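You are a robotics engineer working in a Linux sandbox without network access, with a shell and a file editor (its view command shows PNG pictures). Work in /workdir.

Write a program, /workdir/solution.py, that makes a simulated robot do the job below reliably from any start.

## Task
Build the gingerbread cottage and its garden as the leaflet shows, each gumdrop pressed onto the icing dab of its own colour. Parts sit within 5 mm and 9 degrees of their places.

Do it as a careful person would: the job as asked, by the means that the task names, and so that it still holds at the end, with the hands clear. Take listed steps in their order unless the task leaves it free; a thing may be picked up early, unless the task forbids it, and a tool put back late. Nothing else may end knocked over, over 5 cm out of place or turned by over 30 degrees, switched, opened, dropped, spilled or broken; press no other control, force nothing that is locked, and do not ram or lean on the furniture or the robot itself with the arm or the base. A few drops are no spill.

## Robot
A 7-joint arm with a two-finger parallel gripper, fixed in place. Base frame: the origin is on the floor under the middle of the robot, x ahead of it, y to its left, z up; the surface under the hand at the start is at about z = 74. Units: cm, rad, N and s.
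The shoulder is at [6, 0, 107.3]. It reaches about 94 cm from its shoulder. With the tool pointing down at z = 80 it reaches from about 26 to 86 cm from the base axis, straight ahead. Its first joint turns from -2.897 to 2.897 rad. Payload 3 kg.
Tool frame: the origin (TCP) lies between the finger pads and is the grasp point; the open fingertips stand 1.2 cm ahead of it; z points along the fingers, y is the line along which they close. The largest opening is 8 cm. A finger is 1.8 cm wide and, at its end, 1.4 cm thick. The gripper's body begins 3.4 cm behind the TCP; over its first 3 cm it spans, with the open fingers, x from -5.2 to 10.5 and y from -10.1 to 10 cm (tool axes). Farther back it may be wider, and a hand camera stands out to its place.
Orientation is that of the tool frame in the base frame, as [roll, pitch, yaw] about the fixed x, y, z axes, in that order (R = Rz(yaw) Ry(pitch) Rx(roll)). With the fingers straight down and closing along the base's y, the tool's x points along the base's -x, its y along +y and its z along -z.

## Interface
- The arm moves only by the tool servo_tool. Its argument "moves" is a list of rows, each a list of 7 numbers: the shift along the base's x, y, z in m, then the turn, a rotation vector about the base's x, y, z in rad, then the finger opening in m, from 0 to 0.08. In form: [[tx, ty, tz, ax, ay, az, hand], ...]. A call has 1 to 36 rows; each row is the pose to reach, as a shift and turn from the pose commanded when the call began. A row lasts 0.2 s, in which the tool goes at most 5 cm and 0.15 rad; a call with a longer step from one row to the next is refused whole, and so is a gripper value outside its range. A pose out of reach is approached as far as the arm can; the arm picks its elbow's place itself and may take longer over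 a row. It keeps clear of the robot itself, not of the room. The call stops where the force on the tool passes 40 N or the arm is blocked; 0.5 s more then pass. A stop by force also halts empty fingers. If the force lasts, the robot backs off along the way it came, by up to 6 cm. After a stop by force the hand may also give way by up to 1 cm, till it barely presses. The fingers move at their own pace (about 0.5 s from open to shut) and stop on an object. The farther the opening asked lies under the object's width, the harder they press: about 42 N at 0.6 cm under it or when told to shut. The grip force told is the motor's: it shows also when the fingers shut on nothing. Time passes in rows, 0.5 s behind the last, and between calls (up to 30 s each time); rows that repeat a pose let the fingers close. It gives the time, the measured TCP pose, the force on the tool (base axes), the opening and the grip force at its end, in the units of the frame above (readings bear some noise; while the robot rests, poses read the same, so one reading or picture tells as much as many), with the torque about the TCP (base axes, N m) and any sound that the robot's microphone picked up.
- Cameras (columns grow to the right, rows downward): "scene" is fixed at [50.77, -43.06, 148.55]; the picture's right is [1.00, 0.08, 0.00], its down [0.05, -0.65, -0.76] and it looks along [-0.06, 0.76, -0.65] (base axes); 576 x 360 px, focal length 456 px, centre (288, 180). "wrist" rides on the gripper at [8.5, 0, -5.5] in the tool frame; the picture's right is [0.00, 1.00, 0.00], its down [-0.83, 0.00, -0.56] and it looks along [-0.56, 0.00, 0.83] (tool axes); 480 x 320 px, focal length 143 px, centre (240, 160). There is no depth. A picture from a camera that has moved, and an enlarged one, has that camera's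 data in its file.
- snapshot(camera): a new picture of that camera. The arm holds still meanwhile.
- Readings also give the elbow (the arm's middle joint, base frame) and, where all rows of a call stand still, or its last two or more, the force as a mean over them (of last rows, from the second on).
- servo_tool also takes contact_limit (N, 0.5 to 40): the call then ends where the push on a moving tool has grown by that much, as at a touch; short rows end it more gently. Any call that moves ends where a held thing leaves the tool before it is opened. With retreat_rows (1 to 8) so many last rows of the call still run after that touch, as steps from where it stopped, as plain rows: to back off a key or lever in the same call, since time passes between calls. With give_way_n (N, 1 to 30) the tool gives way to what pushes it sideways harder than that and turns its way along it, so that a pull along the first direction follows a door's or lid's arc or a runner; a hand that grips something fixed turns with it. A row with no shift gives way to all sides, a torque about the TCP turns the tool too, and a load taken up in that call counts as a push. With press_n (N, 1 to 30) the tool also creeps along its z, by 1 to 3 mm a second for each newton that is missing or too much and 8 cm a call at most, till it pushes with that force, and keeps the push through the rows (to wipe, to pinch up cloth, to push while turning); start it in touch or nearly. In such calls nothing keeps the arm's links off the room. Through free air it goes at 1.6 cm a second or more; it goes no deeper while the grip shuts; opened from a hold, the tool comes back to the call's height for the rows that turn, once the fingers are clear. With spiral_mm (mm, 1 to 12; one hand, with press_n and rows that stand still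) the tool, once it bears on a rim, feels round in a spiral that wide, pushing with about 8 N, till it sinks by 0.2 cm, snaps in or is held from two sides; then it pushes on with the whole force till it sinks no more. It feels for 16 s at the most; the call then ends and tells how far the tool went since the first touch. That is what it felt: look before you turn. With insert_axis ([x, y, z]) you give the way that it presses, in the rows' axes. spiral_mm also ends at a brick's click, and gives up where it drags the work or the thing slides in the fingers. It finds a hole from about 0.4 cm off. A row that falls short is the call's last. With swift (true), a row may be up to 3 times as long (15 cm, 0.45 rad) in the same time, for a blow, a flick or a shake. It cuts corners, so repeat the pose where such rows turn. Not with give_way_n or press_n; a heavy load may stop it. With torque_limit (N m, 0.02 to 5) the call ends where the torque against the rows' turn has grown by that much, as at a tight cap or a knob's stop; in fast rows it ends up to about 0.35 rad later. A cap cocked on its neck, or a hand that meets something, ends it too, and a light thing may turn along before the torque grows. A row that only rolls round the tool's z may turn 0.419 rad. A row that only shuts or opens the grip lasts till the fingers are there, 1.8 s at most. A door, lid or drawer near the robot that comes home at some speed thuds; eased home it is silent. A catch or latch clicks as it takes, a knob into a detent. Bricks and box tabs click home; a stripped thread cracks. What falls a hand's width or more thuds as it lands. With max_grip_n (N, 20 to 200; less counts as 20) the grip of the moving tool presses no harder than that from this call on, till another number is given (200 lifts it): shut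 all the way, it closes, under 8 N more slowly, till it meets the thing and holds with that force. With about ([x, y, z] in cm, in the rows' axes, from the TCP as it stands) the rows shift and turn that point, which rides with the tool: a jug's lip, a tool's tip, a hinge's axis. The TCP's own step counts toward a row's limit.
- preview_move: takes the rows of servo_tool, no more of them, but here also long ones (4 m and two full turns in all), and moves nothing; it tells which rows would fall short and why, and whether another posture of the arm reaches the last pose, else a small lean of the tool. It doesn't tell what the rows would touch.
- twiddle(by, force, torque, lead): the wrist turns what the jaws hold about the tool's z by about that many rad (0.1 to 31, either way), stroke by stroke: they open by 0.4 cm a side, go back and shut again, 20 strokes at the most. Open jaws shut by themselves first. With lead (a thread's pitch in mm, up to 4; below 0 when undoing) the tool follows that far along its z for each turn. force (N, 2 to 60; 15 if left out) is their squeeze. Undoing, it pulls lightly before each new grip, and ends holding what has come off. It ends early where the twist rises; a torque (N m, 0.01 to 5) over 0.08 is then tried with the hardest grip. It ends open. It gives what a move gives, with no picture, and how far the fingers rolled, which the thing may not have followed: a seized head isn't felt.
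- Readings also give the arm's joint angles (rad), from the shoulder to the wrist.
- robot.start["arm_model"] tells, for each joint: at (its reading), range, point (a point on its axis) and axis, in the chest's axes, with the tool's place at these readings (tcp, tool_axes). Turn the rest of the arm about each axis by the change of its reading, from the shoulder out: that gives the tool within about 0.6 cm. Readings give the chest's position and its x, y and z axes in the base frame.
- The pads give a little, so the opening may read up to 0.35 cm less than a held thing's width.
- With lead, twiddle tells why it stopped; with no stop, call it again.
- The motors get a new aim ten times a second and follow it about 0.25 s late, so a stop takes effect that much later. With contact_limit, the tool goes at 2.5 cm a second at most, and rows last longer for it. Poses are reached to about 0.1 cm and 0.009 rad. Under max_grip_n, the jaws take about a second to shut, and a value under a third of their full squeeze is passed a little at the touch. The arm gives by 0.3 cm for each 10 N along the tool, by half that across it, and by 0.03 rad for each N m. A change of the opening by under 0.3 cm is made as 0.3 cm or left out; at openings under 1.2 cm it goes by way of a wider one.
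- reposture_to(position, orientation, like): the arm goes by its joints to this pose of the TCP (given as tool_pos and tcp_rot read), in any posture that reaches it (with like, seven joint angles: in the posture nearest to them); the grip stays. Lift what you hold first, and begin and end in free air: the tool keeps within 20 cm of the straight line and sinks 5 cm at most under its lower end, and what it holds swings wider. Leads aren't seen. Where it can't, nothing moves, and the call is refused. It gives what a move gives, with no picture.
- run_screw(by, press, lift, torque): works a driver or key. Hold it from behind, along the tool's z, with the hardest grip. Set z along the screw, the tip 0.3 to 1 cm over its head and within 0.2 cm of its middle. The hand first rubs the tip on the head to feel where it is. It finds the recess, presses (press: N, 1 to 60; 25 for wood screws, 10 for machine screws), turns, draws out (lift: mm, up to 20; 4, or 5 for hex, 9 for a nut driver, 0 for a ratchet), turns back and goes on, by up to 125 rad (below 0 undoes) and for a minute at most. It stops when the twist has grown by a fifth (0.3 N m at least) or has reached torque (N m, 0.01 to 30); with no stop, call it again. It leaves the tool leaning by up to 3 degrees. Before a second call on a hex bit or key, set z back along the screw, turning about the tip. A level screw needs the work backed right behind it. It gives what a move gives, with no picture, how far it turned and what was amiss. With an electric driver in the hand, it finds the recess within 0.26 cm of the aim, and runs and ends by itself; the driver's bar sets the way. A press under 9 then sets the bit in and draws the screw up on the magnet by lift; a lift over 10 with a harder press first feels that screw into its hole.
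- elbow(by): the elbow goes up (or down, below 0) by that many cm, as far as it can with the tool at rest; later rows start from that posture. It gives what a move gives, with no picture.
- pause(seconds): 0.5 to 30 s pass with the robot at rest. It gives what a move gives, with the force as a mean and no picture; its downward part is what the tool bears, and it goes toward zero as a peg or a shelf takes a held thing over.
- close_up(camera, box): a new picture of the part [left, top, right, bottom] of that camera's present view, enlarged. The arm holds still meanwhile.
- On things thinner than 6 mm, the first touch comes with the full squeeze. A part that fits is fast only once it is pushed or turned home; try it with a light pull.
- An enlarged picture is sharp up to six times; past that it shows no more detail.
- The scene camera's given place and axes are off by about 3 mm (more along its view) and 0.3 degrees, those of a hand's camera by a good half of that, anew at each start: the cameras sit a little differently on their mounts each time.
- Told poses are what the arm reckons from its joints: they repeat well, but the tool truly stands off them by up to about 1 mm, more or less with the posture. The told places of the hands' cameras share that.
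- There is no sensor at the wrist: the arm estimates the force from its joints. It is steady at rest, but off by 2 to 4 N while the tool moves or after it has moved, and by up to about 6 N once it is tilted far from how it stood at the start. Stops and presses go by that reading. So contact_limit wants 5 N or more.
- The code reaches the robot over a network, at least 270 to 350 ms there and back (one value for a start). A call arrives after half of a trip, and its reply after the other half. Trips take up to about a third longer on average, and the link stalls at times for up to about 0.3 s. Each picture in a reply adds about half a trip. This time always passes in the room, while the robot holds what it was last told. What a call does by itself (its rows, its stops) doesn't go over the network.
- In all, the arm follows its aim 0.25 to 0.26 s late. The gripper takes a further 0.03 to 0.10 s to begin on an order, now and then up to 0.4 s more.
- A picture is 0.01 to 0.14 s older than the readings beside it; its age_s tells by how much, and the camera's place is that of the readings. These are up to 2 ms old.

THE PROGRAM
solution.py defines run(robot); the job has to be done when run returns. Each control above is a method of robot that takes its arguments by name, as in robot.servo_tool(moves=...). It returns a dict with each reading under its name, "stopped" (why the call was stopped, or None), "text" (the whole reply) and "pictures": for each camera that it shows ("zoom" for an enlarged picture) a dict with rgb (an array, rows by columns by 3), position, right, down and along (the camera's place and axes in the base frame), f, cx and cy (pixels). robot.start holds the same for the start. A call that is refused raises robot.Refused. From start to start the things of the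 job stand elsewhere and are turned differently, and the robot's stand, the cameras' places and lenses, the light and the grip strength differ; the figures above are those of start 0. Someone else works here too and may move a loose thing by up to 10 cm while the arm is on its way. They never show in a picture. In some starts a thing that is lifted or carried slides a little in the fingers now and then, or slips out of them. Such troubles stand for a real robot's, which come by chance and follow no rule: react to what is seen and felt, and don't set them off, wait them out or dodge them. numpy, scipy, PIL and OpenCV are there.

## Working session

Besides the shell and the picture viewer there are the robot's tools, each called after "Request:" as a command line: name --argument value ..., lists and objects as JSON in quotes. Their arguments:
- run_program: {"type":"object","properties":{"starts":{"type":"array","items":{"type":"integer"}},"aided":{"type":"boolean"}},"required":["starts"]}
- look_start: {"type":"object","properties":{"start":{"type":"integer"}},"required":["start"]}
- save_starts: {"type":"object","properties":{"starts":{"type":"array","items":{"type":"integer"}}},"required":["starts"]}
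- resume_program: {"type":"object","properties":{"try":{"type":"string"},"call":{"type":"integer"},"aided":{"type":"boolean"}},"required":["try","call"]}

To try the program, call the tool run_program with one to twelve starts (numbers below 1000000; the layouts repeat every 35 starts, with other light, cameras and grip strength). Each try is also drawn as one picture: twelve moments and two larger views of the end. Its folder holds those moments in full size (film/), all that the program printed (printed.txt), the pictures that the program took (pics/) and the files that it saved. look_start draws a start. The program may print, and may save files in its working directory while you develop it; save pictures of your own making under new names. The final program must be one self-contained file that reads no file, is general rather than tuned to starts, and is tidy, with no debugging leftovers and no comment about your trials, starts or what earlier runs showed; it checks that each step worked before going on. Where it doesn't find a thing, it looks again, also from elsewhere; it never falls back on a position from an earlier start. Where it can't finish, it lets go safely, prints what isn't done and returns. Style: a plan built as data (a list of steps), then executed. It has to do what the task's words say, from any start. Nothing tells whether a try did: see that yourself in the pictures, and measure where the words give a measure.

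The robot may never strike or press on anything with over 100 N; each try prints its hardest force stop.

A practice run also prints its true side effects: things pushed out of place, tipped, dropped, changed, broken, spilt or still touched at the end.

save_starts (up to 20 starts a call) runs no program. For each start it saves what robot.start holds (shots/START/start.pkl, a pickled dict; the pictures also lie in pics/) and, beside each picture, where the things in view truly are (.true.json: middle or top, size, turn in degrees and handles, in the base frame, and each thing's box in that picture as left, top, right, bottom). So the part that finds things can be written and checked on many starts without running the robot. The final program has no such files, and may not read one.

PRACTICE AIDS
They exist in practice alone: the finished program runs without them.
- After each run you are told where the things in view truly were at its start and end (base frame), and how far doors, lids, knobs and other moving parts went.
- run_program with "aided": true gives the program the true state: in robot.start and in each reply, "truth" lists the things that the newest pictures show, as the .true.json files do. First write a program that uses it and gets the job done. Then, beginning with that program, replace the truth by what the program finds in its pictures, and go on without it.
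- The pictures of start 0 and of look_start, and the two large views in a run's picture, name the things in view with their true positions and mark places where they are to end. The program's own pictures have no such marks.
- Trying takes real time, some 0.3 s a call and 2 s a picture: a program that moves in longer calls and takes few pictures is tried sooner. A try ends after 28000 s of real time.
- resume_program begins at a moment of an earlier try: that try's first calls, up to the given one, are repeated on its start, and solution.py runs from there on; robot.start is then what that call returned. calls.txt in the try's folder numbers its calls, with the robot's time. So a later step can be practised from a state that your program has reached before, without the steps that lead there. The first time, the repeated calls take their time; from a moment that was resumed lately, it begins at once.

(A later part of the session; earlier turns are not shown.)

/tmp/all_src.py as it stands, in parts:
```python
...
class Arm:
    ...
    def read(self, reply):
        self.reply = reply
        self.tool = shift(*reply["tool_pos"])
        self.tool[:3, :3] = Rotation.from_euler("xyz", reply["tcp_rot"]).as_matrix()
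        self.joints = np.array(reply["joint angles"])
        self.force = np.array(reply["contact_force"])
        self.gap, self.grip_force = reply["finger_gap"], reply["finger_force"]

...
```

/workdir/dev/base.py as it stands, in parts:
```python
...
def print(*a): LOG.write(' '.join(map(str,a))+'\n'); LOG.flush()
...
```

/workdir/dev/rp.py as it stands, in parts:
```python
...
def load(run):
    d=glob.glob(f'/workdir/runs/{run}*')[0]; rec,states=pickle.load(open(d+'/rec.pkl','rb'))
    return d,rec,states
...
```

```bash
cd /workdir/dev; cat rp.py | head -40; cat > g2.py <<'EOF'
import sys,glob,pickle,numpy as np
rows=[]
for d in sorted(glob.glob('/workdir/runs/0[5-9]*')):
    try: rec,_=pickle.load(open(d+'/rec.pkl','rb'))
    except Exception: continue
    for n,(k,kw,r) in enumerate(rec):
        if k=='servo_tool' and len(kw['moves'])==1 and abs(kw['moves'][0][6]-.0046)<1e-6 and rec[n-1][0]=='servo_tool' and abs(rec[n-1][1]['moves'][0][6]-.01)<1e-6 and np.abs(kw['moves'][0][:6]).max()<1e-6:
            rows.append((d[-12:],n,round(r['clock']-rec[n-1][2]['clock'],2),rec[n-1][2]['finger_gap'],r['finger_gap'],r['finger_force'],'crash' in r['text']))
import collections
full=[r for r in rows if r[0][:3] in('050','058','059','060','068','067')]
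print(len(full),collections.Counter(round(r[2],1) for r in full))
for r in full:
    if r[-1] or r[2]>1.45 or r[5]>11: print(r)
EOF
python3 g2.py
```

```text
from lib import *
import json, os
def load(run):
    d=glob.glob(f'/workdir/runs/{run}*')[0]; rec,states=pickle.load(open(d+'/rec.pkl','rb'))
    return d,rec,states
def reply(d,rec,n):
    rep=dict(rec[n][2])
    if n==0: rep['pictures']={k:dict(p,rgb=np.array(Image.open(f'{d}/pics/000_{k}.png').convert('RGB'))) for k,p in rep['pictures'].items()}
    elif rec[n][0]=='close_up':
        f=sorted(glob.glob(d+'/pics/*_zoom.png'),key=lambda f:int(os.path.basename(f).split('_')[0]))[sum(x[0]=='close_up' for x in rec[:n])]
        rep['pictures']={'zoom':dict(rep['pictures']['zoom'],rgb=np.array(Image.open(f).convert('RGB')))}
    return rep
class Diverged(Exception): pass
class Replay:
    Refused=ValueError
    def __init__(s,run,n=0): s.d,s.rec,s.states=load(run); s.n=n; s.start=reply(s.d,s.rec,0)
    def __getattr__(s,k):
        def g(**kw):
            s.n+=1
            if s.n>=len(s.rec) or s.rec[s.n][0]!=k: raise Diverged(s.n)
            return reply(s.d,s.rec,s.n)
        return g
def _f(x):
    if isinstance(x,(np.ndarray,np.floating,float)): return str(np.round(x,3).tolist()).replace(', ',' ')
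    return str(x)
def builder(run,n,quiet=False):
    """Builder at the step that began at or before call n"""
    r=Replay(run); n0=max(k for k in r.states if k<=n); r.n=n0; b=Builder(r)
    idx,things,b.camera.white,b.camera.amend,aim,b.arm.opening=r.states[n0]
    for t,(nm_,c,l) in zip(b.things,things): t.carrier=None if c is None else b.things[c]; t.local=l
    b.arm.read([x for x in r.rec[:n0+1] if x[0]!='close_up'][-1][2]); b.arm.aim=aim
    b.note=(lambda *a:None) if quiet else lambda *a:print(r.n,*map(_f,a))
    return b,r,PLAN[idx]
_C={}
def at(run,n,quiet=True):
    """Builder in the state just after picture n, and that view"""
    if run not in _C: r=Replay(run); _C[run]=(r,pickle.load(open(r.d+'/shots.pkl','rb')))
    r,shots=_C[run]; b=Builder(r); things,held,b.hold,b.camera.white,b.camera.amend,b.arm.aim,gap=shots[n]; r.n=n
    for t,(nm_,c,l) in zip(b.things,things): t.carrier=None if c is None else b.things[c]; t.local=l
    b.held=None if held is None else b.things[held]; b.arm.read([x for x in r.rec[:n+1] if 'joint angles' in x[2]][-1][2]); b.arm.gap=gap
200 Counter({1.2: 86, 1.3: 37, 1.1: 35, 1.0: 32, 1.4: 6, 1.5: 2, 2.0: 1, 1.6: 1})
('050_start133', 73, 1.5, 1.0, 0.59, 9.0, False)
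('050_start159', 298, 2.0, 0.99, 0.57, 19.4, True)
('050_start160', 59, 1.5, 1.01, 0.61, 5.7, False)
('050_start162', 109, 1.6, 0.99, 0.61, 4.8, False)
('068_start135', 28, 1.2, 1.01, 0.41, 0.0, True)
```

```bash
cd /workdir/dev; grep refit ../runs/068_start135/log.txt | tail -3; cat > g3.py <<'EOF'
from rp import *
d,rec,st=load(sys.argv[1]); n=int(sys.argv[2])
for m in range(n-5,n+1):
    r=rec[m][2]
    for t in r.get('truth',[]):
        if 'wall' in t['name'] or 'wide' in t['name']: print(m,{k:v for k,v in t.items() if k not in('box',)})
r=rec[n-1][2]; print(r['tool_pos'],r['tcp_rot'])
EOF
python3 g3.py 068_start135 28 | cut -c1-330 | tail -8; python3 v1.py 068_start135 19 24 raw
```

```text
17 refit leaflet 0.947 [0.15 0.53 0.04] [0.001 0.001 0.013]
19 refit big rack 0.848 [-0.098 -0.034 -0.002] [-0.0 -0.0 0.015]
24 refit wall 0.96 [-0.119 -0.016 0.003] [-0.003 -0.001 -0.001]
25 {'name': 'gingerbread side wall', 'centre': [37.2, 55.9, 78.2], 'size': [12.8, 0.6, 6.9], 'yaw': 55.0, 'tilt': 0, 'foot_top_z': [74.8, 81.7]}
26 {'name': 'gingerbread side wall', 'centre': [34.1, 58.1, 78.2], 'size': [12.8, 0.6, 6.9], 'yaw': 55.0, 'tilt': 0, 'foot_top_z': [74.8, 81.7]}
26 {'name': 'gingerbread side wall', 'centre': [37.2, 55.9, 78.2], 'size': [12.8, 0.6, 6.9], 'yaw': 55.0, 'tilt': 0, 'foot_top_z': [74.8, 81.7]}
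27 {'name': 'gingerbread side wall', 'centre': [34.1, 58.1, 78.2], 'size': [12.8, 0.6, 6.9], 'yaw': 55.0, 'tilt': 0, 'foot_top_z': [74.8, 81.7]}
27 {'name': 'gingerbread side wall', 'centre': [37.2, 55.9, 78.2], 'size': [12.8, 0.6, 6.9], 'yaw': 55.0, 'tilt': 0, 'foot_top_z': [74.8, 81.7]}
28 {'name': 'gingerbread side wall', 'centre': [34.1, 58.1, 78.2], 'size': [12.8, 0.6, 6.9], 'yaw': 55.0, 'tilt': 0, 'foot_top_z': [74.8, 81.7]}
28 {'name': 'gingerbread side wall', 'centre': [77.8, -1958.7, -5996.6], 'size': [12.8, 0.6, 6.9], 'yaw': 55.0, 'tilt': 0, 'foot_top_z': [-6000.0, -5993.1]}
[37.29, 55.9, 81.43] [3.14, 0.595, 0.955]
```

View /workdir/pics/m.png

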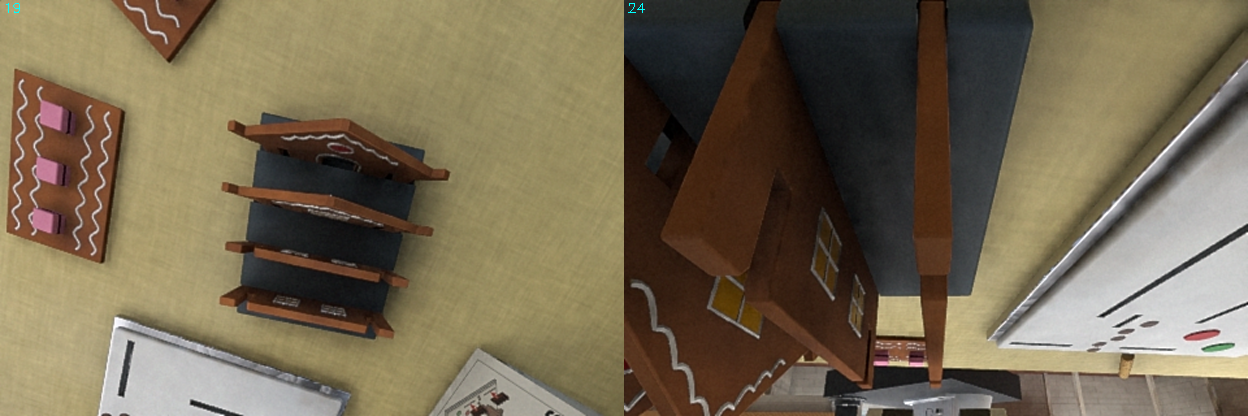

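```bash
cd /workdir; cat > solution.py <<'EOF'
def run(robot):
    def go(o,dx=0,dy=0,dz=0):
        r=robot.servo_tool(moves=[[dx/100,dy/100,dz/100,0,0,0,o/100]]); return r
    robot.pause(seconds=0.73)
    out=[]
    for n in range(25):
        r=go(.46); out.append(f"{r['finger_gap']:.2f}/{r['finger_force']:.1f}")
        if 'crash' in r['text']: out.append('BROKE'); break
        go(1.5); go(1.5,dz=3); go(0); go(1.5); go(1.5,dz=-1.5); go(1.5,dz=-1.5); go(1.0)
    print(' '.join(out))
EOF
```

```text
(no output)
```

Request:
resume_program --try "068_start135" --call 27 --aided true

```text
start 135: the program ran to its end; ended at 74 s after 2 calls; force stops 0; side effects: gb wall1 broken; picture: runs/069_start135/film.png
truly, at the start (base frame, cm): iced cake board middle [49.8, 37.0, 75.1], turned -43.0 degrees; gingerbread side wall middle [34.1, 58.1, 78.2], turned 55.0 degrees; doorway gable middle [27.8, 62.4, 79.7], turned 55.0 degrees; gingerbread roof panel middle [19.0, 40.9, 75.0], turned 47.0 degrees; gingerbread fence middle [73.9, 27.3, 76.9], turned 22.0 degrees; gingerbread side wall middle [37.2, 55.9, 78.2], turned 55.0 degrees; window gable middle [30.9, 60.2, 79.7], turned 55.0 degrees; gingerbread roof panel middle [8.4, 54.9, 75.0], turned 110.0 degrees; gingerbread fence middle [75.3, 24.0, 76.9], turned 22.0 degrees; forked tree half middle [79.3, 14.0, 78.8], turned 22.0 degrees; pointed tree half middle [78.0, 17.3, 79.1], turned 22.0 degrees; red gingerbread door middle [76.6, 20.7, 77.3], turned 22.0 degrees; wafer roll middle [41.6, 16.1, 74.7], turned -6.0 degrees; red gumdrop middle [81.0, 4.3, 75.0], turned -13.0 degrees; yellow gumdrop middle [60.4, -2.7, 75.0], turned 173.0 degrees; green gumdrop middle [60.3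, 21.7, 75.0], turned -101.0 degrees
truly, at the end (base frame, cm): iced cake board middle [49.8, 37.0, 75.1], turned -43.0 degrees; gingerbread side wall middle [34.1, 58.1, 78.2], turned 55.0 degrees; doorway gable middle [27.8, 62.4, 79.7], turned 55.0 degrees; gingerbread roof panel middle [19.0, 40.9, 75.0], turned 47.0 degrees; gingerbread fence middle [73.9, 27.3, 76.9], turned 22.0 degrees; gingerbread side wall middle [77.8, -1958.7, -5996.6], turned 55.0 degrees; window gable middle [30.9, 60.2, 79.7], turned 55.0 degrees; gingerbread roof panel middle [8.4, 54.9, 75.0], turned 110.0 degrees; gingerbread fence middle [75.3, 24.0, 76.9], turned 22.0 degrees; forked tree half middle [79.3, 14.0, 78.8], turned 22.0 degrees; pointed tree half middle [78.0, 17.3, 79.1], turned 22.0 degrees; red gingerbread door middle [76.6, 20.7, 77.3], turned 22.0 degrees; wafer roll middle [41.6, 16.1, 74.7], turned -6.0 degrees; red gumdrop middle [81.0, 4.3, 75.0], turned -13.0 degrees; yellow gumdrop middle [60.4, -2.7, 75.0], turned 173.0 degrees; green gumdrop middle [60.3, 21.7, 75.0], turned -101.0 degrees
0.41/0.1 BROKE
```

```bash
cd /workdir; cat > solution.py <<'EOF'
import numpy as np
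def run(robot):
    def go(o,d=(0,0,0)):
        return robot.servo_tool(moves=[[d[0]/100,d[1]/100,d[2]/100,0,0,0,o/100]])
    a=np.radians(55); X=np.array([np.cos(a),np.sin(a),0]); Y=np.array([-np.sin(a),np.cos(a),0]); Z=np.array([0,0,1.])
    out=[]
    for v in [(0,0,-.3),(0,0,-.3),(0,0,-.15),(0,0,.15),(.5,0,0),(0,.1,0),(0,.05,0),(0,0,-.05),(0,0,.05),(0,-.05,0),(0,-.1,0),(0,0,0),(0,0,0),(0,0,0)]:
        d=v[0]*X+v[1]*Y+v[2]*Z
        go(1.5); go(1.5,3*Z); go(0); go(1.5); go(1.5,-1.5*Z+d); go(1.5,-1.5*Z); go(1.0)
        r=go(.46); out.append(f"{v}:{r['finger_gap']:.2f}/{r['finger_force']:.1f}")
        if 'crash' in r['text']: out.append('BROKE'); break
        go(1.5); go(1.5,-d)
    print(' '.join(out))
EOF
```

```text
(no output)
```

Request:
resume_program --try "068_start135" --call 27 --aided true

```text
start 135: the program ran to its end; ended at 81 s after 8 calls; force stops 0; side effects: gb wall1 broken; picture: runs/070_start135/film.png
truly, at the start (base frame, cm): iced cake board middle [49.8, 37.0, 75.1], turned -43.0 degrees; gingerbread side wall middle [34.1, 58.1, 78.2], turned 55.0 degrees; doorway gable middle [27.8, 62.4, 79.7], turned 55.0 degrees; gingerbread roof panel middle [19.0, 40.9, 75.0], turned 47.0 degrees; gingerbread fence middle [73.9, 27.3, 76.9], turned 22.0 degrees; gingerbread side wall middle [37.2, 55.9, 78.2], turned 55.0 degrees; window gable middle [30.9, 60.2, 79.7], turned 55.0 degrees; gingerbread roof panel middle [8.4, 54.9, 75.0], turned 110.0 degrees; gingerbread fence middle [75.3, 24.0, 76.9], turned 22.0 degrees; forked tree half middle [79.3, 14.0, 78.8], turned 22.0 degrees; pointed tree half middle [78.0, 17.3, 79.1], turned 22.0 degrees; red gingerbread door middle [76.6, 20.7, 77.3], turned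 22.0 degrees; wafer roll middle [41.6, 16.1, 74.7], turned -6.0 degrees; red gumdrop middle [81.0, 4.3, 75.0], turned -13.0 degrees; yellow gumdrop middle [60.4, -2.7, 75.0], turned 173.0 degrees; green gumdrop middle [60.3, 21.7, 75.0], turned -101.0 degrees
truly, at the end (base frame, cm): iced cake board middle [49.8, 37.0, 75.1], turned -43.0 degrees; gingerbread side wall middle [34.1, 58.1, 78.2], turned 55.0 degrees; doorway gable middle [27.8, 62.4, 79.7], turned 55.0 degrees; gingerbread roof panel middle [19.0, 40.9, 75.0], turned 47.0 degrees; gingerbread fence middle [73.9, 27.3, 76.9], turned 22.0 degrees; gingerbread side wall middle [77.8, -1958.7, -5996.6], turned 55.0 degrees; window gable middle [30.9, 60.2, 79.7], turned 55.0 degrees; gingerbread roof panel middle [8.4, 54.9, 75.0], turned 110.0 degrees; gingerbread fence middle [75.3, 24.0, 76.9], turned 22.0 degrees; forked tree half middle [79.3, 14.0, 78.8], turned 22.0 degrees; pointed tree half middle [78.0, 17.3, 79.1], turned 22.0 degrees; red gingerbread door middle [76.6, 20.7, 77.3], turned 22.0 degrees; wafer roll middle [41.6, 16.1, 74.7], turned -6.0 degrees; red gumdrop middle [81.0, 4.3, 75.0], turned -13.0 degrees; yellow gumdrop middle [60.4, -2.7, 75.0], turned 173.0 degrees; green gumdrop middle [60.3, 21.7, 75.0], turned -101.0 degrees
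(0, 0, -0.3):0.41/0.1 BROKE
```

```bash
cd /workdir/dev; cat > g4.py <<'EOF'
import sys,glob,pickle,numpy as np
seen={}
for d in sorted(glob.glob('/workdir/runs/0[3-9]*')):
    try: rec,_=pickle.load(open(d+'/rec.pkl','rb'))
    except Exception: continue
    s=d.split('start')[1]; e=seen.setdefault(s,dict(shut=[],hold=[],cr=[],gum=[]))
    for n,(k,kw,r) in enumerate(rec):
        if k=='servo_tool' and len(kw['moves'])==1 and np.abs(kw['moves'][0][:6]).max()<1e-6:
            o=kw['moves'][0][6]
            if o==0 and r['finger_gap']<.1: e['shut'].append(r['finger_force'])
            if abs(o-.0046)<1e-6:
                if 'crash' in r['text']: e['cr'].append(d[-12:-9]+':'+str(n))
                else: e['hold'].append(r['finger_force'])
            if abs(o-.0175)<1e-6: e['gum'].append(r['finger_force'])
for s,e in sorted(seen.items(),key=lambda p:np.median(p[1]['shut'] or [0])):
    if e['shut']: print(s,'shut',np.round(np.percentile(e['shut'],[0,50,100]),1),'hold',len(e['hold']),np.round(np.percentile(e['hold'] or [0],[0,50,100]),1),'gum',np.round(np.median(e['gum'] or [0]),1),e['cr'])
EOF
python3 g4.py
```

```text
125 shut [13.8 15.6 15.9] hold 9 [3.7 3.9 4.5] gum 7.6 []
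114 shut [14.7 15.7 16.3] hold 92 [0.  3.2 5. ] gum 0.0 []
109 shut [14.6 16.5 17. ] hold 9 [3.7 4.  4.5] gum 3.6 []
106 shut [15.6 17.2 17.6] hold 12 [3.7 4.2 4.5] gum 0.0 []
167 shut [15.  17.9 18.4] hold 9 [3.7 4.6 4.9] gum 6.6 []
120 shut [16.3 18.  18.4] hold 9 [3.8 4.4 4.8] gum 7.6 []
162 shut [16.3 18.  18.8] hold 15 [4.4 4.7 5. ] gum 0.0 []
139 shut [16.3 18.5 19.5] hold 9 [4.  4.5 5. ] gum 8.8 []
71 shut [18.1 18.9 19.3] hold 0 [0. 0. 0.] gum 0.0 []
123 shut [18.1 20.3 21.2] hold 125 [0.  5.1 5.8] gum 0.0 ['045:107']
122 shut [18.9 20.5 21.1] hold 19 [4.  4.9 5.4] gum 0.0 []
156 shut [17.6 20.6 21. ] hold 10 [4.7 5.1 5.5] gum 7.2 []
132 shut [20.7 20.7 20.7] hold 1 [4.5 4.5 4.5] gum 0.0 []
121 shut [20.8 21.1 21.4] hold 14 [4.8 5.2 5.7] gum 0.0 []
135 shut [21.2 21.2 21.2] hold 0 [0. 0. 0.] gum 0.0 ['068:28']
108 shut [19.2 21.6 22.8] hold 10 [4.5 5.4 5.6] gum 8.2 []
160 shut [20.6 21.8 22.3] hold 9 [4.1 5.5 5.7] gum 7.6 []
118 shut [19.4 22.  22.3] hold 10 [4.8 5.2 5.8] gum 10.2 []
76 shut [20.6 22.7 23.1] hold 8 [4.8 5.4 5.9] gum 0.0 []
111 shut [23.3 23.4 23.9] hold 14 [0.1 5.4 6.2] gum 0.0 ['039:73']
116 shut [21.9 23.9 24.6] hold 9 [5.  6.  6.2] gum 8.6 []
159 shut [21.1 24.2 25. ] hold 97 [4.6 6.2 7.5] gum 0.0 ['050:298', '051:161', '054:34', '054:56', '054:74', '054:105']
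70 shut [22.7 25.  25.5] hold 9 [5.5 5.9 6.5] gum 5.7 []
74 shut [25.2 25.4 25.9] hold 5 [5.7 6.1 6.6] gum 0.0 []
126 shut [23.5 26.4 26.8] hold 9 [5.8 6.4 7.1] gum 10.0 []
154 shut [23.5 26.4 26.9] hold 9 [5.9 6.4 7. ] gum 9.8 []
117 shut [26.1 26.7 26.8] hold 5 [5.4 6.  6.8] gum 0.0 []
137 shut [25.7 27.2 27.6] hold 9 [6.2 7.2 7.5] gum 10.4 []
134 shut [25.4 27.3 27.7] hold 9 [6.3 6.7 7.7] gum 5.6 []
112 shut [27.4 28.8 29.5] hold 20 [0.1 6.7 7.8] gum 0.0 ['039:61', '040:45']
105 shut [25.6 28.9 29.4] hold 9 [6.7 7.1 7.9] gum 10.1 []
107 shut [26.6 29.  29.6] hold 10 [6.3 7.4 8. ] gum 10.7 []
119 shut [26.8 30.2 31. ] hold 211 [0.  7.6 8.6] gum 0.0 ['042:135', '047:7', '047:40', '049:297', '051:166', '054:34', '054:52', '054:71', '054:165', '054:188']
110 shut [27.2 30.3 30.8] hold 9 [6.8 7.2 8. ] gum 11.4 []
138 shut [28.  30.8 31.2] hold 9 [5.9 7.6 8.4] gum 11.1 []
130 shut [29.8 31.6 32.2] hold 9 [7.  8.  8.5] gum 11.4 []
140 shut [31.3 31.7 32.1] hold 8 [7.2 7.7 8.4] gum 0.0 []
113 shut [29.2 31.8 32.4] hold 24 [5.8 7.4 8.7] gum 0.0 ['039:41', '040:45']
128 shut [27.8 32.2 32.8] hold 9 [6.7 8.2 8.6] gum 13.4 []
131 shut [29.1 33.1 33.8] hold 9 [6.8 8.3 8.8] gum 11.8 []
115 shut [ 3.2 33.8 34.8] hold 153 [ 0.   8.7 10.4] gum 12.2 ['047:31', '049:246', '051:207', '054:37', '054:59', '054:77', '054:99', '054:117']
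133 shut [22.2 33.9 34.4] hold 13 [6.9 8.5 9. ] gum 0.0 []
136 shut [31.  34.5 35.2] hold 9 [7.3 8.7 9.4] gum 12.2 []
127 shut [33.7 34.8 35.5] hold 88 [7.  9.  9.9] gum 0.0 []
129 shut [32.7 34.8 35.3] hold 7 [8.  8.8 9.5] gum 0.0 []
```

```bash
cd /workdir; sed -i 's/for v in \[.*\]:/for v in [(0,.1,0),(0,.1,0),(0,.15,0),(0,.2,0),(0,.05,0),(0,.05,0),(0,.3,0),(0,-.1,0),(0,-.05,0),(0,0,0),(0,0,0),(0,0,0)]:/' solution.py; grep "for v" solution.py
```

```text
    for v in [(0,.1,0),(0,.1,0),(0,.15,0),(0,.2,0),(0,.05,0),(0,.05,0),(0,.3,0),(0,-.1,0),(0,-.05,0),(0,0,0),(0,0,0),(0,0,0)]:
```

Request:
resume_program --try "068_start135" --call 27 --aided true

```text
start 135: the program ran to its end; ended at 207 s after 120 calls; force stops 0; side effects: none; picture: runs/071_start135/film.png
truly, at the start (base frame, cm): iced cake board middle [49.8, 37.0, 75.1], turned -43.0 degrees; gingerbread side wall middle [34.1, 58.1, 78.2], turned 55.0 degrees; doorway gable middle [27.8, 62.4, 79.7], turned 55.0 degrees; gingerbread roof panel middle [19.0, 40.9, 75.0], turned 47.0 degrees; gingerbread fence middle [73.9, 27.3, 76.9], turned 22.0 degrees; gingerbread side wall middle [37.2, 55.9, 78.2], turned 55.0 degrees; window gable middle [30.9, 60.2, 79.7], turned 55.0 degrees; gingerbread roof panel middle [8.4, 54.9, 75.0], turned 110.0 degrees; gingerbread fence middle [75.3, 24.0, 76.9], turned 22.0 degrees; forked tree half middle [79.3, 14.0, 78.8], turned 22.0 degrees; pointed tree half middle [78.0, 17.3, 79.1], turned 22.0 degrees; red gingerbread door middle [76.6, 20.7, 77.3], turned 22.0 degrees; wafer roll middle [41.6, 16.1, 74.7], turned -6.0 degrees; red gumdrop middle [81.0, 4.3, 75.0], turned -13.0 degrees; yellow gumdrop middle [60.4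, -2.7, 75.0], turned 173.0 degrees; green gumdrop middle [60.3, 21.7, 75.0], turned -101.0 degrees
truly, at the end (base frame, cm): iced cake board middle [49.8, 37.0, 75.1], turned -43.0 degrees; gingerbread side wall middle [34.1, 58.0, 78.2], turned 55.0 degrees; doorway gable middle [27.9, 62.4, 79.7], turned 55.0 degrees; gingerbread roof panel middle [19.0, 40.9, 75.0], turned 47.0 degrees; gingerbread fence middle [73.9, 27.3, 76.9], turned 22.0 degrees; gingerbread side wall middle [37.2, 55.8, 78.3], turned 55.0 degrees; window gable middle [31.0, 60.2, 79.7], turned 55.0 degrees; gingerbread roof panel middle [8.4, 54.9, 75.0], turned 110.0 degrees; gingerbread fence middle [75.3, 24.0, 76.9], turned 22.0 degrees; forked tree half middle [79.3, 14.0, 78.8], turned 22.0 degrees; pointed tree half middle [78.0, 17.3, 79.1], turned 22.0 degrees; red gingerbread door middle [76.6, 20.7, 77.3], turned 22.0 degrees; wafer roll middle [41.6, 16.1, 74.7], turned -6.0 degrees; red gumdrop middle [81.0, 4.3, 75.0], turned -13.0 degrees; yellow gumdrop middle [60.4, -2.7, 75.0], turned 173.0 degrees; green gumdrop middle [60.3, 21.7, 75.0], turned -101.0 degrees
(0, 0.1, 0):0.60/5.8 (0, 0.1, 0):0.60/5.5 (0, 0.15, 0):0.60/5.6 (0, 0.2, 0):0.60/5.3 (0, 0.05, 0):0.60/5.7 (0, 0.05, 0):0.60/5.2 (0, 0.3, 0):0.60/5.8 (0, -0.1, 0):0.60/5.4 (0, -0.05, 0):0.60/5.9 (0, 0, 0):0.60/5.5 (0, 0, 0):0.60/5.0 (0, 0, 0):0.60/5.0
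```

```bash
cd /workdir; for d in runs/051_*; do echo "== $d"; grep -E "grip|SOUND" $d/log.txt | awk '{ if ($2=="SOUND") printf "CRASH "; else printf "%s:%s/%s ", substr($3,1,3), $(NF-2), $NF }'; echo; done; for d in runs/049_*; do echo "== $d"; grep -B1 -A1 SOUND $d/log.txt; grep -c grip $d/log.txt; done; cat dev/x_rack.py | cut -c1-250 | head -30
```

```text
== runs/051_start115
for:0.0/8.3 for:0.0/8.5 for:0.04/9.2 for:0.04/8.9 for:0.08/8.7 for:0.08/9.0 for:0.12/9.0 for:0.12/9.1 for:0.16/8.2 for:0.16/9.4 for:0.2/8.5 for:0.2/8.8 for:0.24/8.3 for:0.24/8.9 for:0.28/8.8 for:0.28/8.8 for:0.32/8.7 for:0.32/8.9 for:0.36/8.9 for:0.36/8.4 for:0.4/8.9 for:0.4/9.2 for:0.44/9.3 for:0.44/9.1 for:0.48/9.2 for:0.48/8.5 fen:0.0/7.9 fen:0.0/9.5 fen:0.04/9.8 fen:0.04/10.4 fen:0.08/9.9 fen:0.08/9.3 fen:0.12/9.9 fen:0.12/9.7 fen:0.16/10.3 fen:0.16/5.9 fen:0.2/9.6 fen:0.2/10.0 fen:0.24/10.2 CRASH fen:0.24/37.7 CRASH fen:0.0/23.5 wal:0.0/9.2 wal:0.0/8.6 wal:0.04/9.4 wal:0.04/8.6 wal:0.08/8.6 wal:0.08/8.8 wal:0.12/9.5 wal:0.12/8.5 wal:0.16/8.7 wal:0.16/9.2 wal:0.2/8.7 wal:0.2/8.6 wal:0.24/8.5 wal:0.24/8.9 wal:0.28/9.4 wal:0.28/8.7 wal:0.32/8.6 wal:0.32/8.5 wal:0.36/9.0 wal:0.36/8.3 wal:0.4/8.8 wal:0.4/8.7 wal:0.44/9.0 wal:0.44/8.5 wal:0.48/9.1 wal:0.48/8.6 CRASH wal:0.0/3.2 
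== runs/051_start119
for:0.0/8.2 for:0.0/7.9 for:0.04/8.3 for:0.04/8.3 for:0.08/8.1 for:0.08/8.2 for:0.12/7.3 for:0.12/7.8 for:0.16/8.3 for:0.16/7.8 for:0.2/8.4 for:0.2/7.7 for:0.24/8.4 for:0.24/8.0 for:0.28/7.9 for:0.28/7.7 for:0.32/7.5 for:0.32/7.6 for:0.36/8.0 for:0.36/7.8 for:0.4/7.5 for:0.4/7.7 for:0.44/8.1 for:0.44/7.9 for:0.48/8.0 for:0.48/8.3 CRASH poi:0.0/23.2 fen:0.0/7.6 fen:0.0/8.6 CRASH fen:0.04/20.7 CRASH fen:0.0/19.1 wal:0.0/7.7 wal:0.0/7.9 wal:0.04/7.6 wal:0.04/8.4 wal:0.08/7.7 wal:0.08/7.9 wal:0.12/7.7 wal:0.12/8.0 wal:0.16/8.0 wal:0.16/7.5 wal:0.2/7.3 wal:0.2/8.1 wal:0.24/7.9 wal:0.24/8.3 wal:0.28/7.6 wal:0.28/8.0 wal:0.32/7.9 wal:0.32/7.8 wal:0.36/7.5 wal:0.36/7.7 wal:0.4/7.6 wal:0.4/7.7 wal:0.44/8.1 wal:0.44/7.7 wal:0.48/8.0 wal:0.48/8.0 CRASH wal:0.0/19.1 
== runs/051_start159
for:0.0/6.2 for:0.0/6.6 for:0.04/6.1 for:0.04/6.2 for:0.08/6.4 for:0.08/6.3 for:0.12/6.4 for:0.12/6.5 for:0.16/6.3 for:0.16/6.0 for:0.2/6.3 for:0.2/5.9 for:0.24/6.0 for:0.24/6.0 for:0.28/5.9 for:0.28/6.1 for:0.32/6.3 for:0.32/6.3 for:0.36/6.4 for:0.36/6.4 for:0.4/6.7 for:0.4/5.6 for:0.44/6.0 for:0.44/6.0 for:0.48/6.2 for:0.48/6.3 CRASH poi:0.0/31.0 fen:0.0/5.6 CRASH fen:0.0/19.0 CRASH fen:0.0/24.4 wal:0.0/6.1 wal:0.0/6.8 wal:0.04/6.4 wal:0.04/5.8 wal:0.08/6.1 wal:0.08/6.1 wal:0.12/6.4 wal:0.12/6.4 wal:0.16/6.3 wal:0.16/6.2 wal:0.2/6.0 wal:0.2/6.0 wal:0.24/5.9 wal:0.24/6.3 wal:0.28/6.2 wal:0.28/6.6 wal:0.32/5.9 wal:0.32/6.6 wal:0.36/6.6 wal:0.36/6.2 wal:0.4/6.1 wal:0.4/5.9 wal:0.44/6.3 wal:0.44/5.6 wal:0.48/6.3 wal:0.48/5.9 CRASH wal:0.0/18.6 
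== runs/049_start115
239 grip doorway gable (1.5, 1.2, 0.46) 0.6 8.8
246 SOUND heard: crash
246 grip doorway gable (1.5, 1.2, 0.46) 0.74 38.1
254 SOUND heard: crash
256 grip window gable (1.5, 1.0, 0.46) 0.39 0.0
36
== runs/049_start119
291 grip doorway gable (1.5, 0.46) 0.6 7.7
297 SOUND heard: crash
297 grip doorway gable (1.5, 0.46) 0.61 38.4
--
321 grip window gable (1.5, 1.0, 0.46) 0.6 8.3
327 SOUND heard: crash
328 grip window gable (1.5, 1.0, 0.46) 0.45 0.1
47

def _run(robot):
    b=Builder(robot); b.survey(); arm=b.arm
    rack=next(t for t in b.things if t.name=='small rack'); b.locate(rack)
    tool=[rack.T@shift(0,7.2,2.2)@hand_down(h) for h in (np.pi/2,-np.pi/2)]
    tool=next(T for T in tool if arm.solve(T) is not None)
    arm.jaws(8.0); b.travel(shift(z=5)@tool); v=b.camera.shoot(rack.cloud); T0=rack.T; b.refit(rack,[v],.4); tool=rack.T@inv(T0)@tool
    print(arm.move(shift(z=3)@tool,tool,step=.6,contact_limit=8)); print(arm.jaws(7.2),arm.grip_force); p0=arm.tool[:3,3].copy()
    u=-unit(np.r_[tool[:2,3]-arm.shoulder[:2],0])
    for k in range(1,5):
        print(arm.move(shift(*u*.3*k)@tool,step=.1,contact_limit=15),np.round(arm.tool[:3,3]-p0,2),arm.force)
    arm.jaws(8.0); arm.move(shift(z=6)@arm.aim); T0=rack.T; b.locate(rack); print(np.round((rack.T-T0)[:3,3],2))
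```

```bash
cd /workdir; ls runs/051_start115; python3 - <<'EOF'
import pickle,numpy as np
for s,ns in (('115',None),('159',None)):
    rec,_=pickle.load(open(f'/workdir/runs/051_start{s}/rec.pkl','rb'))
    for n,(k,kw,r) in enumerate(rec):
        if 'crash' in r.get('text',''):
            print(s,n,[ (round(x[1]['moves'][-1][6]*100,2),len(x[1]['moves']),x[2]['finger_gap']) if x[0]=='servo_tool' else x[0] for x in rec[n-7:n+1]],{a:b for a,b in kw.items() if a!='moves'})
EOF
```

```text
calls.txt
film
film.png
log.txt
pics
printed.txt
rec.pkl
shots.pkl
solution.py
115 207 [(1.5, 1, 1.5), (1.5, 2, 1.5), (1.0, 1, 0.99), (0.46, 1, 0.6), (1.5, 1, 1.5), (1.5, 2, 1.5), (1.0, 1, 0.99), (0.46, 1, 0.76)] {}
115 220 [(0.0, 1, 0.0), (1.5, 1, 1.5), (1.5, 16, 1.5), 'close_up', (1.5, 2, 1.5), (1.5, 5, 1.5), (1.5, 2, 1.5), (0.0, 1, 0.64)] {'max_grip_n': 20}
115 349 [(1.5, 1, 1.5), (1.5, 36, 1.5), (1.5, 10, 1.5), 'close_up', (1.5, 2, 1.5), (1.5, 5, 1.5), (1.5, 2, 1.5), (0.0, 1, 0.0)] {'max_grip_n': 20}
159 143 [(0.0, 1, 0.0), (1.5, 1, 1.5), (1.5, 25, 1.5), 'close_up', (1.5, 2, 1.5), (1.5, 5, 1.5), (1.5, 2, 1.5), (0.0, 1, 0.73)] {'max_grip_n': 20}
159 161 [(1.5, 5, 1.5), (1.5, 2, 1.5), (1.0, 1, 0.99), (0.46, 1, 0.59), (1.5, 1, 1.5), (1.5, 2, 1.5), (1.0, 1, 0.99), (0.46, 1, 0.81)] {}
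159 174 [(0.0, 1, 0.0), (1.5, 1, 1.5), (1.5, 10, 1.5), 'close_up', (1.5, 2, 1.5), (1.5, 5, 1.5), (1.5, 2, 1.5), (0.0, 1, 0.64)] {'max_grip_n': 20}
159 302 [(0.0, 1, 0.0), (1.5, 1, 1.5), (1.5, 28, 1.5), 'close_up', (1.5, 2, 1.5), (1.5, 5, 1.5), (1.5, 2, 1.5), (0.0, 1, 0.57)] {'max_grip_n': 20}
```

```bash
cd /workdir; tail -3 runs/053_start159/printed.txt; for r in 052_start119 054_start115 055_start115 057_start115; do echo "== $r"; awk '/^SEQ|^VARS|^FROM|^def close|^def _run/{p=1} p' runs/$r/solution.py | grep -E "jaws|^def close|^FROM|^VARS" | cut -c1-220; done
```

```text
    log('END clock',SPY.rec[-1][2].get('clock')); pickle.dump((SPY.rec,SPY.states),open('rec.pkl','wb')); pickle.dump(SPY.shots,open('shots.pkl','wb'))
                                                                                                          ~~~~~~~~~~~^^^^^^^^^^^^^^^^^^^^^^^^^^^^^^^^^^
AttributeError: Can't get local object 'Spy.__getattr__.<locals>.g'
== 052_start119
def closeA(arm):
    arm.jaws(1.0); arm.jaws(.46)
def closeB(arm):
    arm.jaws(1.0); arm.jaws(.56)
def closeC(arm):
def closeF(arm):
    arm.jaws(0.)
        arm.jaws(0.); arm.jaws(1.5); arm.jaws(1.0); t0=arm.reply['clock']; print(v,arm.jaws(v),round(arm.reply['clock']-t0,1),end=' | ')
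            arm.follow([arm.aim],max_grip_n=200); arm.jaws(0.); arm.jaws(1.5)
            arm.jaws(1.5)
        arm.jaws(2.4); arm.move(shift(z=6)@arm.aim,step=1.5)
== 054_start115
FROM=[1.0]*10+[1.1]*5+[1.2]*5+[1.5]*8
VARS=[('fence',[2.8,-2.8],3.65),('fence',[0],3.75),('door',[0],4.75),('forked tree',[0],7.2),('pointed tree',[0],8.2)]
            arm.jaws(0.); arm.jaws(1.5)
            arm.jaws(1.8); arm.move(tool0@shift(y=(0,.04,-.03)[n%3])); arm.jaws(s)
            arm.jaws(.46); out.append(f'{arm.gap:.2f}/{arm.grip_force:.1f}')
        arm.jaws(2.4); arm.move(shift(z=6)@arm.aim,step=1.5)
== 055_start115
FROM=[1.0]*14+[1.1]*6
VARS=[('fence',[2.8,-2.8],3.65),('fence',[0],3.75),('door',[0],4.75),('forked tree',[0],7.2),('pointed tree',[0],8.2)]
            arm.jaws(0.); arm.jaws(1.5)
            arm.jaws(1.8); arm.move(tool0@shift(y=(0,.04,-.03)[n%3])); arm.jaws(s)
            g0,t0=arm.gap,arm.reply['clock']; arm.jaws(.35); out.append(f'{g0:.2f}'[1:]+f'/{arm.grip_force:.0f}'+(f'*{arm.reply["clock"]-t0:.1f}' if arm.reply['clock']-t0>1.45 else ''))
        arm.jaws(2.4); arm.move(shift(z=6)@arm.aim,step=1.5)
== 057_start115
FROM=[1.1]*24
VARS=[('fence',[2.8,-2.8],3.65),('fence',[0],3.75),('door',[0],4.75),('forked tree',[0],7.2),('pointed tree',[0],8.2)]
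        arm.jaws(0.); arm.jaws(1.5); g=arm.jaws(v); t0=arm.reply['clock']; print(v,g,arm.jaws(.48),round(arm.reply['clock']-t0,1),end=' | ')
            arm.jaws(0.); arm.jaws(1.5)
            arm.jaws(1.5 if n%4 else 1.8)
            if n%4==2: arm.move(shift(z=3)@tool0,step=1.5); arm.jaws(0.); arm.jaws(1.5); arm.move(shift(z=1)@tool0,tool0,step=1.)
            arm.jaws(s)
            g0,t0=arm.gap,arm.reply['clock']; arm.jaws(.48); out.append(('' if abs(g0-1.1)<.015 else f'{g0:.2f}/')+f'{arm.grip_force:.0f}'+(f'*{arm.reply["clock"]-t0:.1f}' if arm.reply['clock']-t0>1.45 else ''))
        arm.jaws(2.4); arm.move(shift(z=6)@arm.aim,step=1.5)
```

```bash
cd /workdir; cat > solution.py <<'EOF'
import numpy as np
def run(robot):
    def go(o,d=(0,0,0)):
        return robot.servo_tool(moves=[[d[0]/100,d[1]/100,d[2]/100,0,0,0,o/100]])
    a=np.radians(55); X=np.array([np.cos(a),np.sin(a),0]); Y=np.array([-np.sin(a),np.cos(a),0]); Z=np.array([0,0,1.])
    out=[]; rng=np.random.default_rng(1)
    for v in [-.1]+list(rng.uniform(-.12,.12,110)):
        d=v*Y
        go(1.5); go(1.5,3*Z); go(0); go(1.5); robot.servo_tool(moves=[[*((z*Z+d)/100),0,0,0,.015] for z in (-1,-2,-3)]); go(1.0)
        r=go(.46); out.append(f"{v*100:.0f}")
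        if 'crash' in r['text']: out.append('BROKE'); break
        go(1.5); go(1.5,-d)
    print(len(out),' '.join(out[-25:]))
EOF
```

```text
(no output)
```

Request:
resume_program --try "068_start135" --call 27 --aided true

```text
start 135: the program ran to its end; ended at 1247 s after 999 calls; force stops 0; side effects: none; picture: runs/072_start135/film.png
truly, at the start (base frame, cm): iced cake board middle [49.8, 37.0, 75.1], turned -43.0 degrees; gingerbread side wall middle [34.1, 58.1, 78.2], turned 55.0 degrees; doorway gable middle [27.8, 62.4, 79.7], turned 55.0 degrees; gingerbread roof panel middle [19.0, 40.9, 75.0], turned 47.0 degrees; gingerbread fence middle [73.9, 27.3, 76.9], turned 22.0 degrees; gingerbread side wall middle [37.2, 55.9, 78.2], turned 55.0 degrees; window gable middle [30.9, 60.2, 79.7], turned 55.0 degrees; gingerbread roof panel middle [8.4, 54.9, 75.0], turned 110.0 degrees; gingerbread fence middle [75.3, 24.0, 76.9], turned 22.0 degrees; forked tree half middle [79.3, 14.0, 78.8], turned 22.0 degrees; pointed tree half middle [78.0, 17.3, 79.1], turned 22.0 degrees; red gingerbread door middle [76.6, 20.7, 77.3], turned 22.0 degrees; wafer roll middle [41.6, 16.1, 74.7], turned -6.0 degrees; red gumdrop middle [81.0, 4.3, 75.0], turned -13.0 degrees; yellow gumdrop middle [60.4, -2.7, 75.0], turned 173.0 degrees; green gumdrop middle [60.3, 21.7, 75.0], turned -101.0 degrees
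truly, at the end (base frame, cm): iced cake board middle [49.8, 37.0, 75.1], turned -43.0 degrees; gingerbread side wall middle [34.1, 58.0, 78.2], turned 55.0 degrees; doorway gable middle [27.9, 62.4, 79.7], turned 55.0 degrees; gingerbread roof panel middle [19.0, 40.9, 75.0], turned 47.0 degrees; gingerbread fence middle [73.9, 27.3, 76.9], turned 22.0 degrees; gingerbread side wall middle [37.3, 55.9, 78.2], turned 55.0 degrees; window gable middle [31.0, 60.2, 79.7], turned 55.0 degrees; gingerbread roof panel middle [8.4, 54.9, 75.0], turned 110.0 degrees; gingerbread fence middle [75.3, 24.0, 76.9], turned 22.0 degrees; forked tree half middle [79.3, 14.0, 78.8], turned 22.0 degrees; pointed tree half middle [78.0, 17.3, 79.1], turned 22.0 degrees; red gingerbread door middle [76.6, 20.7, 77.3], turned 22.0 degrees; wafer roll middle [41.6, 16.1, 74.7], turned -6.0 degrees; red gumdrop middle [81.0, 4.3, 75.0], turned -13.0 degrees; yellow gumdrop middle [60.4, -2.7, 75.0], turned 173.0 degrees; green gumdrop middle [60.3, 21.7, 75.0], turned -101.0 degrees
111 -10 8 -8 -3 -4 5 -8 -2 -12 -6 -2 -9 3 -3 5 4 -2 9 3 7 -4 1 -7 12 -6
```

```bash
cd /workdir; cat > solution.py <<'EOF'
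import numpy as np
from scipy.spatial.transform import Rotation as R
def run(robot):
    O=np.zeros(3)
    def go(o,d=O,r=O):
        return robot.servo_tool(moves=[[*(np.array(d)/100),*r,o/100]])
    a=np.radians(55); X=np.array([np.cos(a),np.sin(a),0]); Y=np.array([-np.sin(a),np.cos(a),0]); Z=np.array([0,0,1.])
    out=[]; rng=np.random.default_rng(2)
    for n in range(90):
        v=.1 if n==0 else rng.uniform(-.04,.04); amp=.01+.04*(n%30)/30
        yaw=0 if n==0 or 30<=n<60 else amp*(-1)**n; roll=0 if n<30 else amp*rng.choice([-1,1])
        d=v*Y; w=yaw*Z+roll*X
        go(1.5,3*Z); go(0); go(1.5); robot.servo_tool(moves=[[*((z*Z+d)/100),*w,.015] for z in (-1,-2,-3)]); go(1.0)
        r=go(.46); out.append(f"{v*100:.0f}/{yaw:.3f}/{roll:.3f}")
        if 'crash' in r['text']: out.append('BROKE'); break
        go(1.5); go(1.5,-d,-w)
    print(len(out),' '.join(out[-5:]))
EOF
```

```text
(no output)
```

Request:
resume_program --try "068_start135" --call 26 --aided true

```text
start 135: the program ran to its end; ended at 931 s after 720 calls; force stops 0; side effects: gb wall1 broken; picture: runs/073_start135/film.png
truly, at the start (base frame, cm): iced cake board middle [49.8, 37.0, 75.1], turned -43.0 degrees; gingerbread side wall middle [34.1, 58.1, 78.2], turned 55.0 degrees; doorway gable middle [27.8, 62.4, 79.7], turned 55.0 degrees; gingerbread roof panel middle [19.0, 40.9, 75.0], turned 47.0 degrees; gingerbread fence middle [73.9, 27.3, 76.9], turned 22.0 degrees; gingerbread side wall middle [37.2, 55.9, 78.2], turned 55.0 degrees; window gable middle [30.9, 60.2, 79.7], turned 55.0 degrees; gingerbread roof panel middle [8.4, 54.9, 75.0], turned 110.0 degrees; gingerbread fence middle [75.3, 24.0, 76.9], turned 22.0 degrees; forked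 tree half middle [79.3, 14.0, 78.8], turned 22.0 degrees; pointed tree half middle [78.0, 17.3, 79.1], turned 22.0 degrees; red gingerbread door middle [76.6, 20.7, 77.3], turned 22.0 degrees; wafer roll middle [41.6, 16.1, 74.7], turned -6.0 degrees; red gumdrop middle [81.0, 4.3, 75.0], turned -13.0 degrees; yellow gumdrop middle [60.4, -2.7, 75.0], turned 173.0 degrees; green gumdrop middle [60.3, 21.7, 75.0], turned -101.0 degrees
truly, at the end (base frame, cm): iced cake board middle [49.8, 37.0, 75.1], turned -43.0 degrees; gingerbread side wall middle [34.1, 58.2, 78.2], turned 55.0 degrees; doorway gable middle [27.9, 62.6, 79.7], turned 55.0 degrees; gingerbread roof panel middle [19.0, 40.9, 75.0], turned 47.0 degrees; gingerbread fence middle [73.9, 27.3, 76.9], turned 22.0 degrees; gingerbread side wall middle [77.5, -1958.5, -5996.6], turned 55.0 degrees; window gable middle [31.0, 60.4, 79.7], turned 55.0 degrees; gingerbread roof panel middle [8.4, 54.9, 75.0], turned 110.0 degrees; gingerbread fence middle [75.3, 24.0, 76.9], turned 22.0 degrees; forked tree half middle [79.3, 14.0, 78.8], turned 22.0 degrees; pointed tree half middle [78.0, 17.3, 79.1], turned 22.0 degrees; red gingerbread door middle [76.6, 20.7, 77.3], turned 22.0 degrees; wafer roll middle [41.6, 16.1, 74.7], turned -6.0 degrees; red gumdrop middle [81.0, 4.3, 75.0], turned -13.0 degrees; yellow gumdrop middle [60.4, -2.7, 75.0], turned 173.0 degrees; green gumdrop middle [60.3, 21.7, 75.0], turned -101.0 degrees
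90 -0/-0.043/-0.043 1/0.045/0.045 3/-0.046/0.046 2/0.047/-0.047 4/-0.049/-0.049
```

```bash
cd /workdir; python3 - <<'EOF'
s=open('solution.py').read()
s=s.replace("        return robot.servo_tool(moves=[[*(np.array(d)/100),*r,o/100]])","        return chk(robot.servo_tool(moves=[[*(np.array(d)/100),*r,o/100]]),o)\n    def chk(r,o):\n        if 'crash' in r['text']: out.append(f'CRASH at {o}')\n        return r")
s=s.replace("go(1.5); robot.servo_tool(moves=[[*((z*Z+d)/100),*w,.015] for z in (-1,-2,-3)])","go(1.5); chk(robot.servo_tool(moves=[[*((z*Z+d)/100),*w,.015] for z in (-1,-2,-3)]),'down')")
s=s.replace("if 'crash' in r['text']: out.append('BROKE'); break","if any('CRASH' in x for x in out): break")
s=s.replace('''{roll:.3f}")''','''{roll:.3f}/{r['finger_force']}")''')
open('solution.py','w').write(s)
EOF
```

```text
(no output)
```

Request:
resume_program --try "068_start135" --call 26 --aided true

```text
start 135: the program ran to its end; ended at 422 s after 294 calls; force stops 0; side effects: gb wall1 broken; picture: runs/074_start135/film.png
truly, at the start (base frame, cm): iced cake board middle [49.8, 37.0, 75.1], turned -43.0 degrees; gingerbread side wall middle [34.1, 58.1, 78.2], turned 55.0 degrees; doorway gable middle [27.8, 62.4, 79.7], turned 55.0 degrees; gingerbread roof panel middle [19.0, 40.9, 75.0], turned 47.0 degrees; gingerbread fence middle [73.9, 27.3, 76.9], turned 22.0 degrees; gingerbread side wall middle [37.2, 55.9, 78.2], turned 55.0 degrees; window gable middle [30.9, 60.2, 79.7], turned 55.0 degrees; gingerbread roof panel middle [8.4, 54.9, 75.0], turned 110.0 degrees; gingerbread fence middle [75.3, 24.0, 76.9], turned 22.0 degrees; forked tree half middle [79.3, 14.0, 78.8], turned 22.0 degrees; pointed tree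 half middle [78.0, 17.3, 79.1], turned 22.0 degrees; red gingerbread door middle [76.6, 20.7, 77.3], turned 22.0 degrees; wafer roll middle [41.6, 16.1, 74.7], turned -6.0 degrees; red gumdrop middle [81.0, 4.3, 75.0], turned -13.0 degrees; yellow gumdrop middle [60.4, -2.7, 75.0], turned 173.0 degrees; green gumdrop middle [60.3, 21.7, 75.0], turned -101.0 degrees
truly, at the end (base frame, cm): iced cake board middle [49.8, 37.0, 75.1], turned -43.0 degrees; gingerbread side wall middle [34.1, 58.2, 78.2], turned 55.0 degrees; doorway gable middle [27.9, 62.6, 79.7], turned 55.0 degrees; gingerbread roof panel middle [19.0, 40.9, 75.0], turned 47.0 degrees; gingerbread fence middle [73.9, 27.3, 76.9], turned 22.0 degrees; gingerbread side wall middle [78.1, -1958.9, -5996.6], turned 55.0 degrees; window gable middle [31.0, 60.4, 79.7], turned 55.0 degrees; gingerbread roof panel middle [8.4, 54.9, 75.0], turned 110.0 degrees; gingerbread fence middle [75.3, 24.0, 76.9], turned 22.0 degrees; forked tree half middle [79.3, 14.0, 78.8], turned 22.0 degrees; pointed tree half middle [78.0, 17.3, 79.1], turned 22.0 degrees; red gingerbread door middle [76.6, 20.7, 77.3], turned 22.0 degrees; wafer roll middle [41.6, 16.1, 74.7], turned -6.0 degrees; red gumdrop middle [81.0, 4.3, 75.0], turned -13.0 degrees; yellow gumdrop middle [60.4, -2.7, 75.0], turned 173.0 degrees; green gumdrop middle [60.3, 21.7, 75.0], turned -101.0 degrees
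38 1/0.000/0.014/5.0 -1/0.000/0.015/5.5 1/0.000/0.017/5.3 CRASH at down 3/0.000/-0.018/0.0
```

```bash
cd /workdir; awk '/^def closeA/{p=1} p' runs/052_start119/solution.py | head -24 | cut -c1-200; cat runs/052_start119/printed.txt | tail -3 | cut -c1-200; cat runs/052_start159/printed.txt | tail -2| cut -c1-200; grep -l max_grip_n runs/*/solution.py | tr '\n' ' '
```

```text
def closeA(arm):
    arm.jaws(1.0); arm.jaws(.46)
def closeB(arm):
    arm.jaws(1.0); arm.jaws(.56)
def closeC(arm):
    arm.opening=0.; arm.follow([arm.aim],max_grip_n=20)
def closeF(arm):
    arm.jaws(0.)
PAIR=(closeB,closeB)
STEPS=[0,0,.04,.04,.08,.08]*6
def _run(robot):
    b=Builder(robot); arm=b.arm; b.survey()
    for v in (.5,.52,.54,.56,.58,.6,.62):
        arm.jaws(0.); arm.jaws(1.5); arm.jaws(1.0); t0=arm.reply['clock']; print(v,arm.jaws(v),round(arm.reply['clock']-t0,1),end=' | ')
    print()
    names=['fence','fence','door','wall']
    used=[]
    for k,name in enumerate(names):
        close=PAIR[k%2]
        thing=[t for t in b.things if t.name==name and t not in used][0]; used.append(thing)
        try:
            b.locate(thing.carrier); G,turn,goal=b.choose(thing,[s for s in PLAN if s.part==name][0],[]); thing.T=thing.T@turn
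            arm.follow([arm.aim],max_grip_n=200); arm.jaws(0.); arm.jaws(1.5)
            b.travel(shift(z=3.5)@stance(thing)@G); view=b.camera.shoot(thing.cloud)
fence closeB BROKE 4 0.60/0.0/2.7 0.60/0.1/2.6 0.61/0.0/6.8 0.61/0.1/3.1 0.68/19.5/3.4 0.61/0.0/6.8 0.61/0.1/3.1 0.68/19.5/3.4
door closeB ok 5 0.60/0.1/2.7 0.58/3.1/2.8 0.63/0.1/2.7 0.66/0.0/2.6 0.63/0.1/2.8 0.60/0.9/7.1 0.66/0.0/2.6 0.63/0.1/2.8 0.60/0.9/7.1
wall closeB BROKE 2 0.60/5.1/2.4 0.60/0.5/2.4 0.60/0.0/3.0 0.60/5.1/2.4 0.60/0.5/2.4 0.60/0.0/3.0
door closeB BROKE 4 0.59/0.2/7.1 0.59/3.3/2.8 0.59/1.7/2.6 0.59/1.1/2.7 0.66/19.4/2.9 0.59/1.7/2.6 0.59/1.1/2.7 0.66/19.4/2.9
wall closeB BROKE 0 0.57/29.7/2.6 0.57/29.7/2.6
runs/006_start20/solution.py runs/008_start20/solution.py runs/012_start20/solution.py runs/021_start1/solution.py runs/021_start19/solution.py runs/021_start27/solution.py runs/021_start57/solution.py runs/021_start64/solution.py runs/051_start115/solution.py runs/051_start119/solution.py runs/051_start159/solution.py runs/052_start119/solution.py runs/052_start159/solution.py 
```

```bash
cd /workdir; grep -h max_grip_n runs/006_start20/solution.py runs/008_start20/solution.py runs/012_start20/solution.py runs/021_start1/solution.py | cut -c1-220; for d in runs/006_start20 runs/008_start20 runs/012_start20 runs/021_start1; do echo == $d; head -c 900 $d/printed.txt; done
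```

```text
        a.move(g,R,gap=0,max_grip_n=20); a.move(g,R)
    for t,dz,gaps,kw in ((get('fence',0),.2,[.55,.55,.55,.5,.5,.45,.4],{}),(get('forked'),.4,[.55,.55,.5,.5,.45,.4,.35],{}),(get('doorway'),.6,[.5,.45,.4,.35,.3,.25,.2],{}),(get('side wall',0),.2,[.5,.45,.4,.35,.3,.25,.2
    print('maxg',*[G([1.2])+'>'+G([.45],max_grip_n=20)+'>'+P()+' ' for k in range(4)])
        a1=round(rng.uniform(.1,1.15),2); a2=round(rng.uniform(.3,1.15),2); kw=dict(max_grip_n=20 if k>=5 else 200)
== runs/006_start20
== runs/008_start20
== runs/012_start20
== runs/021_start1
```

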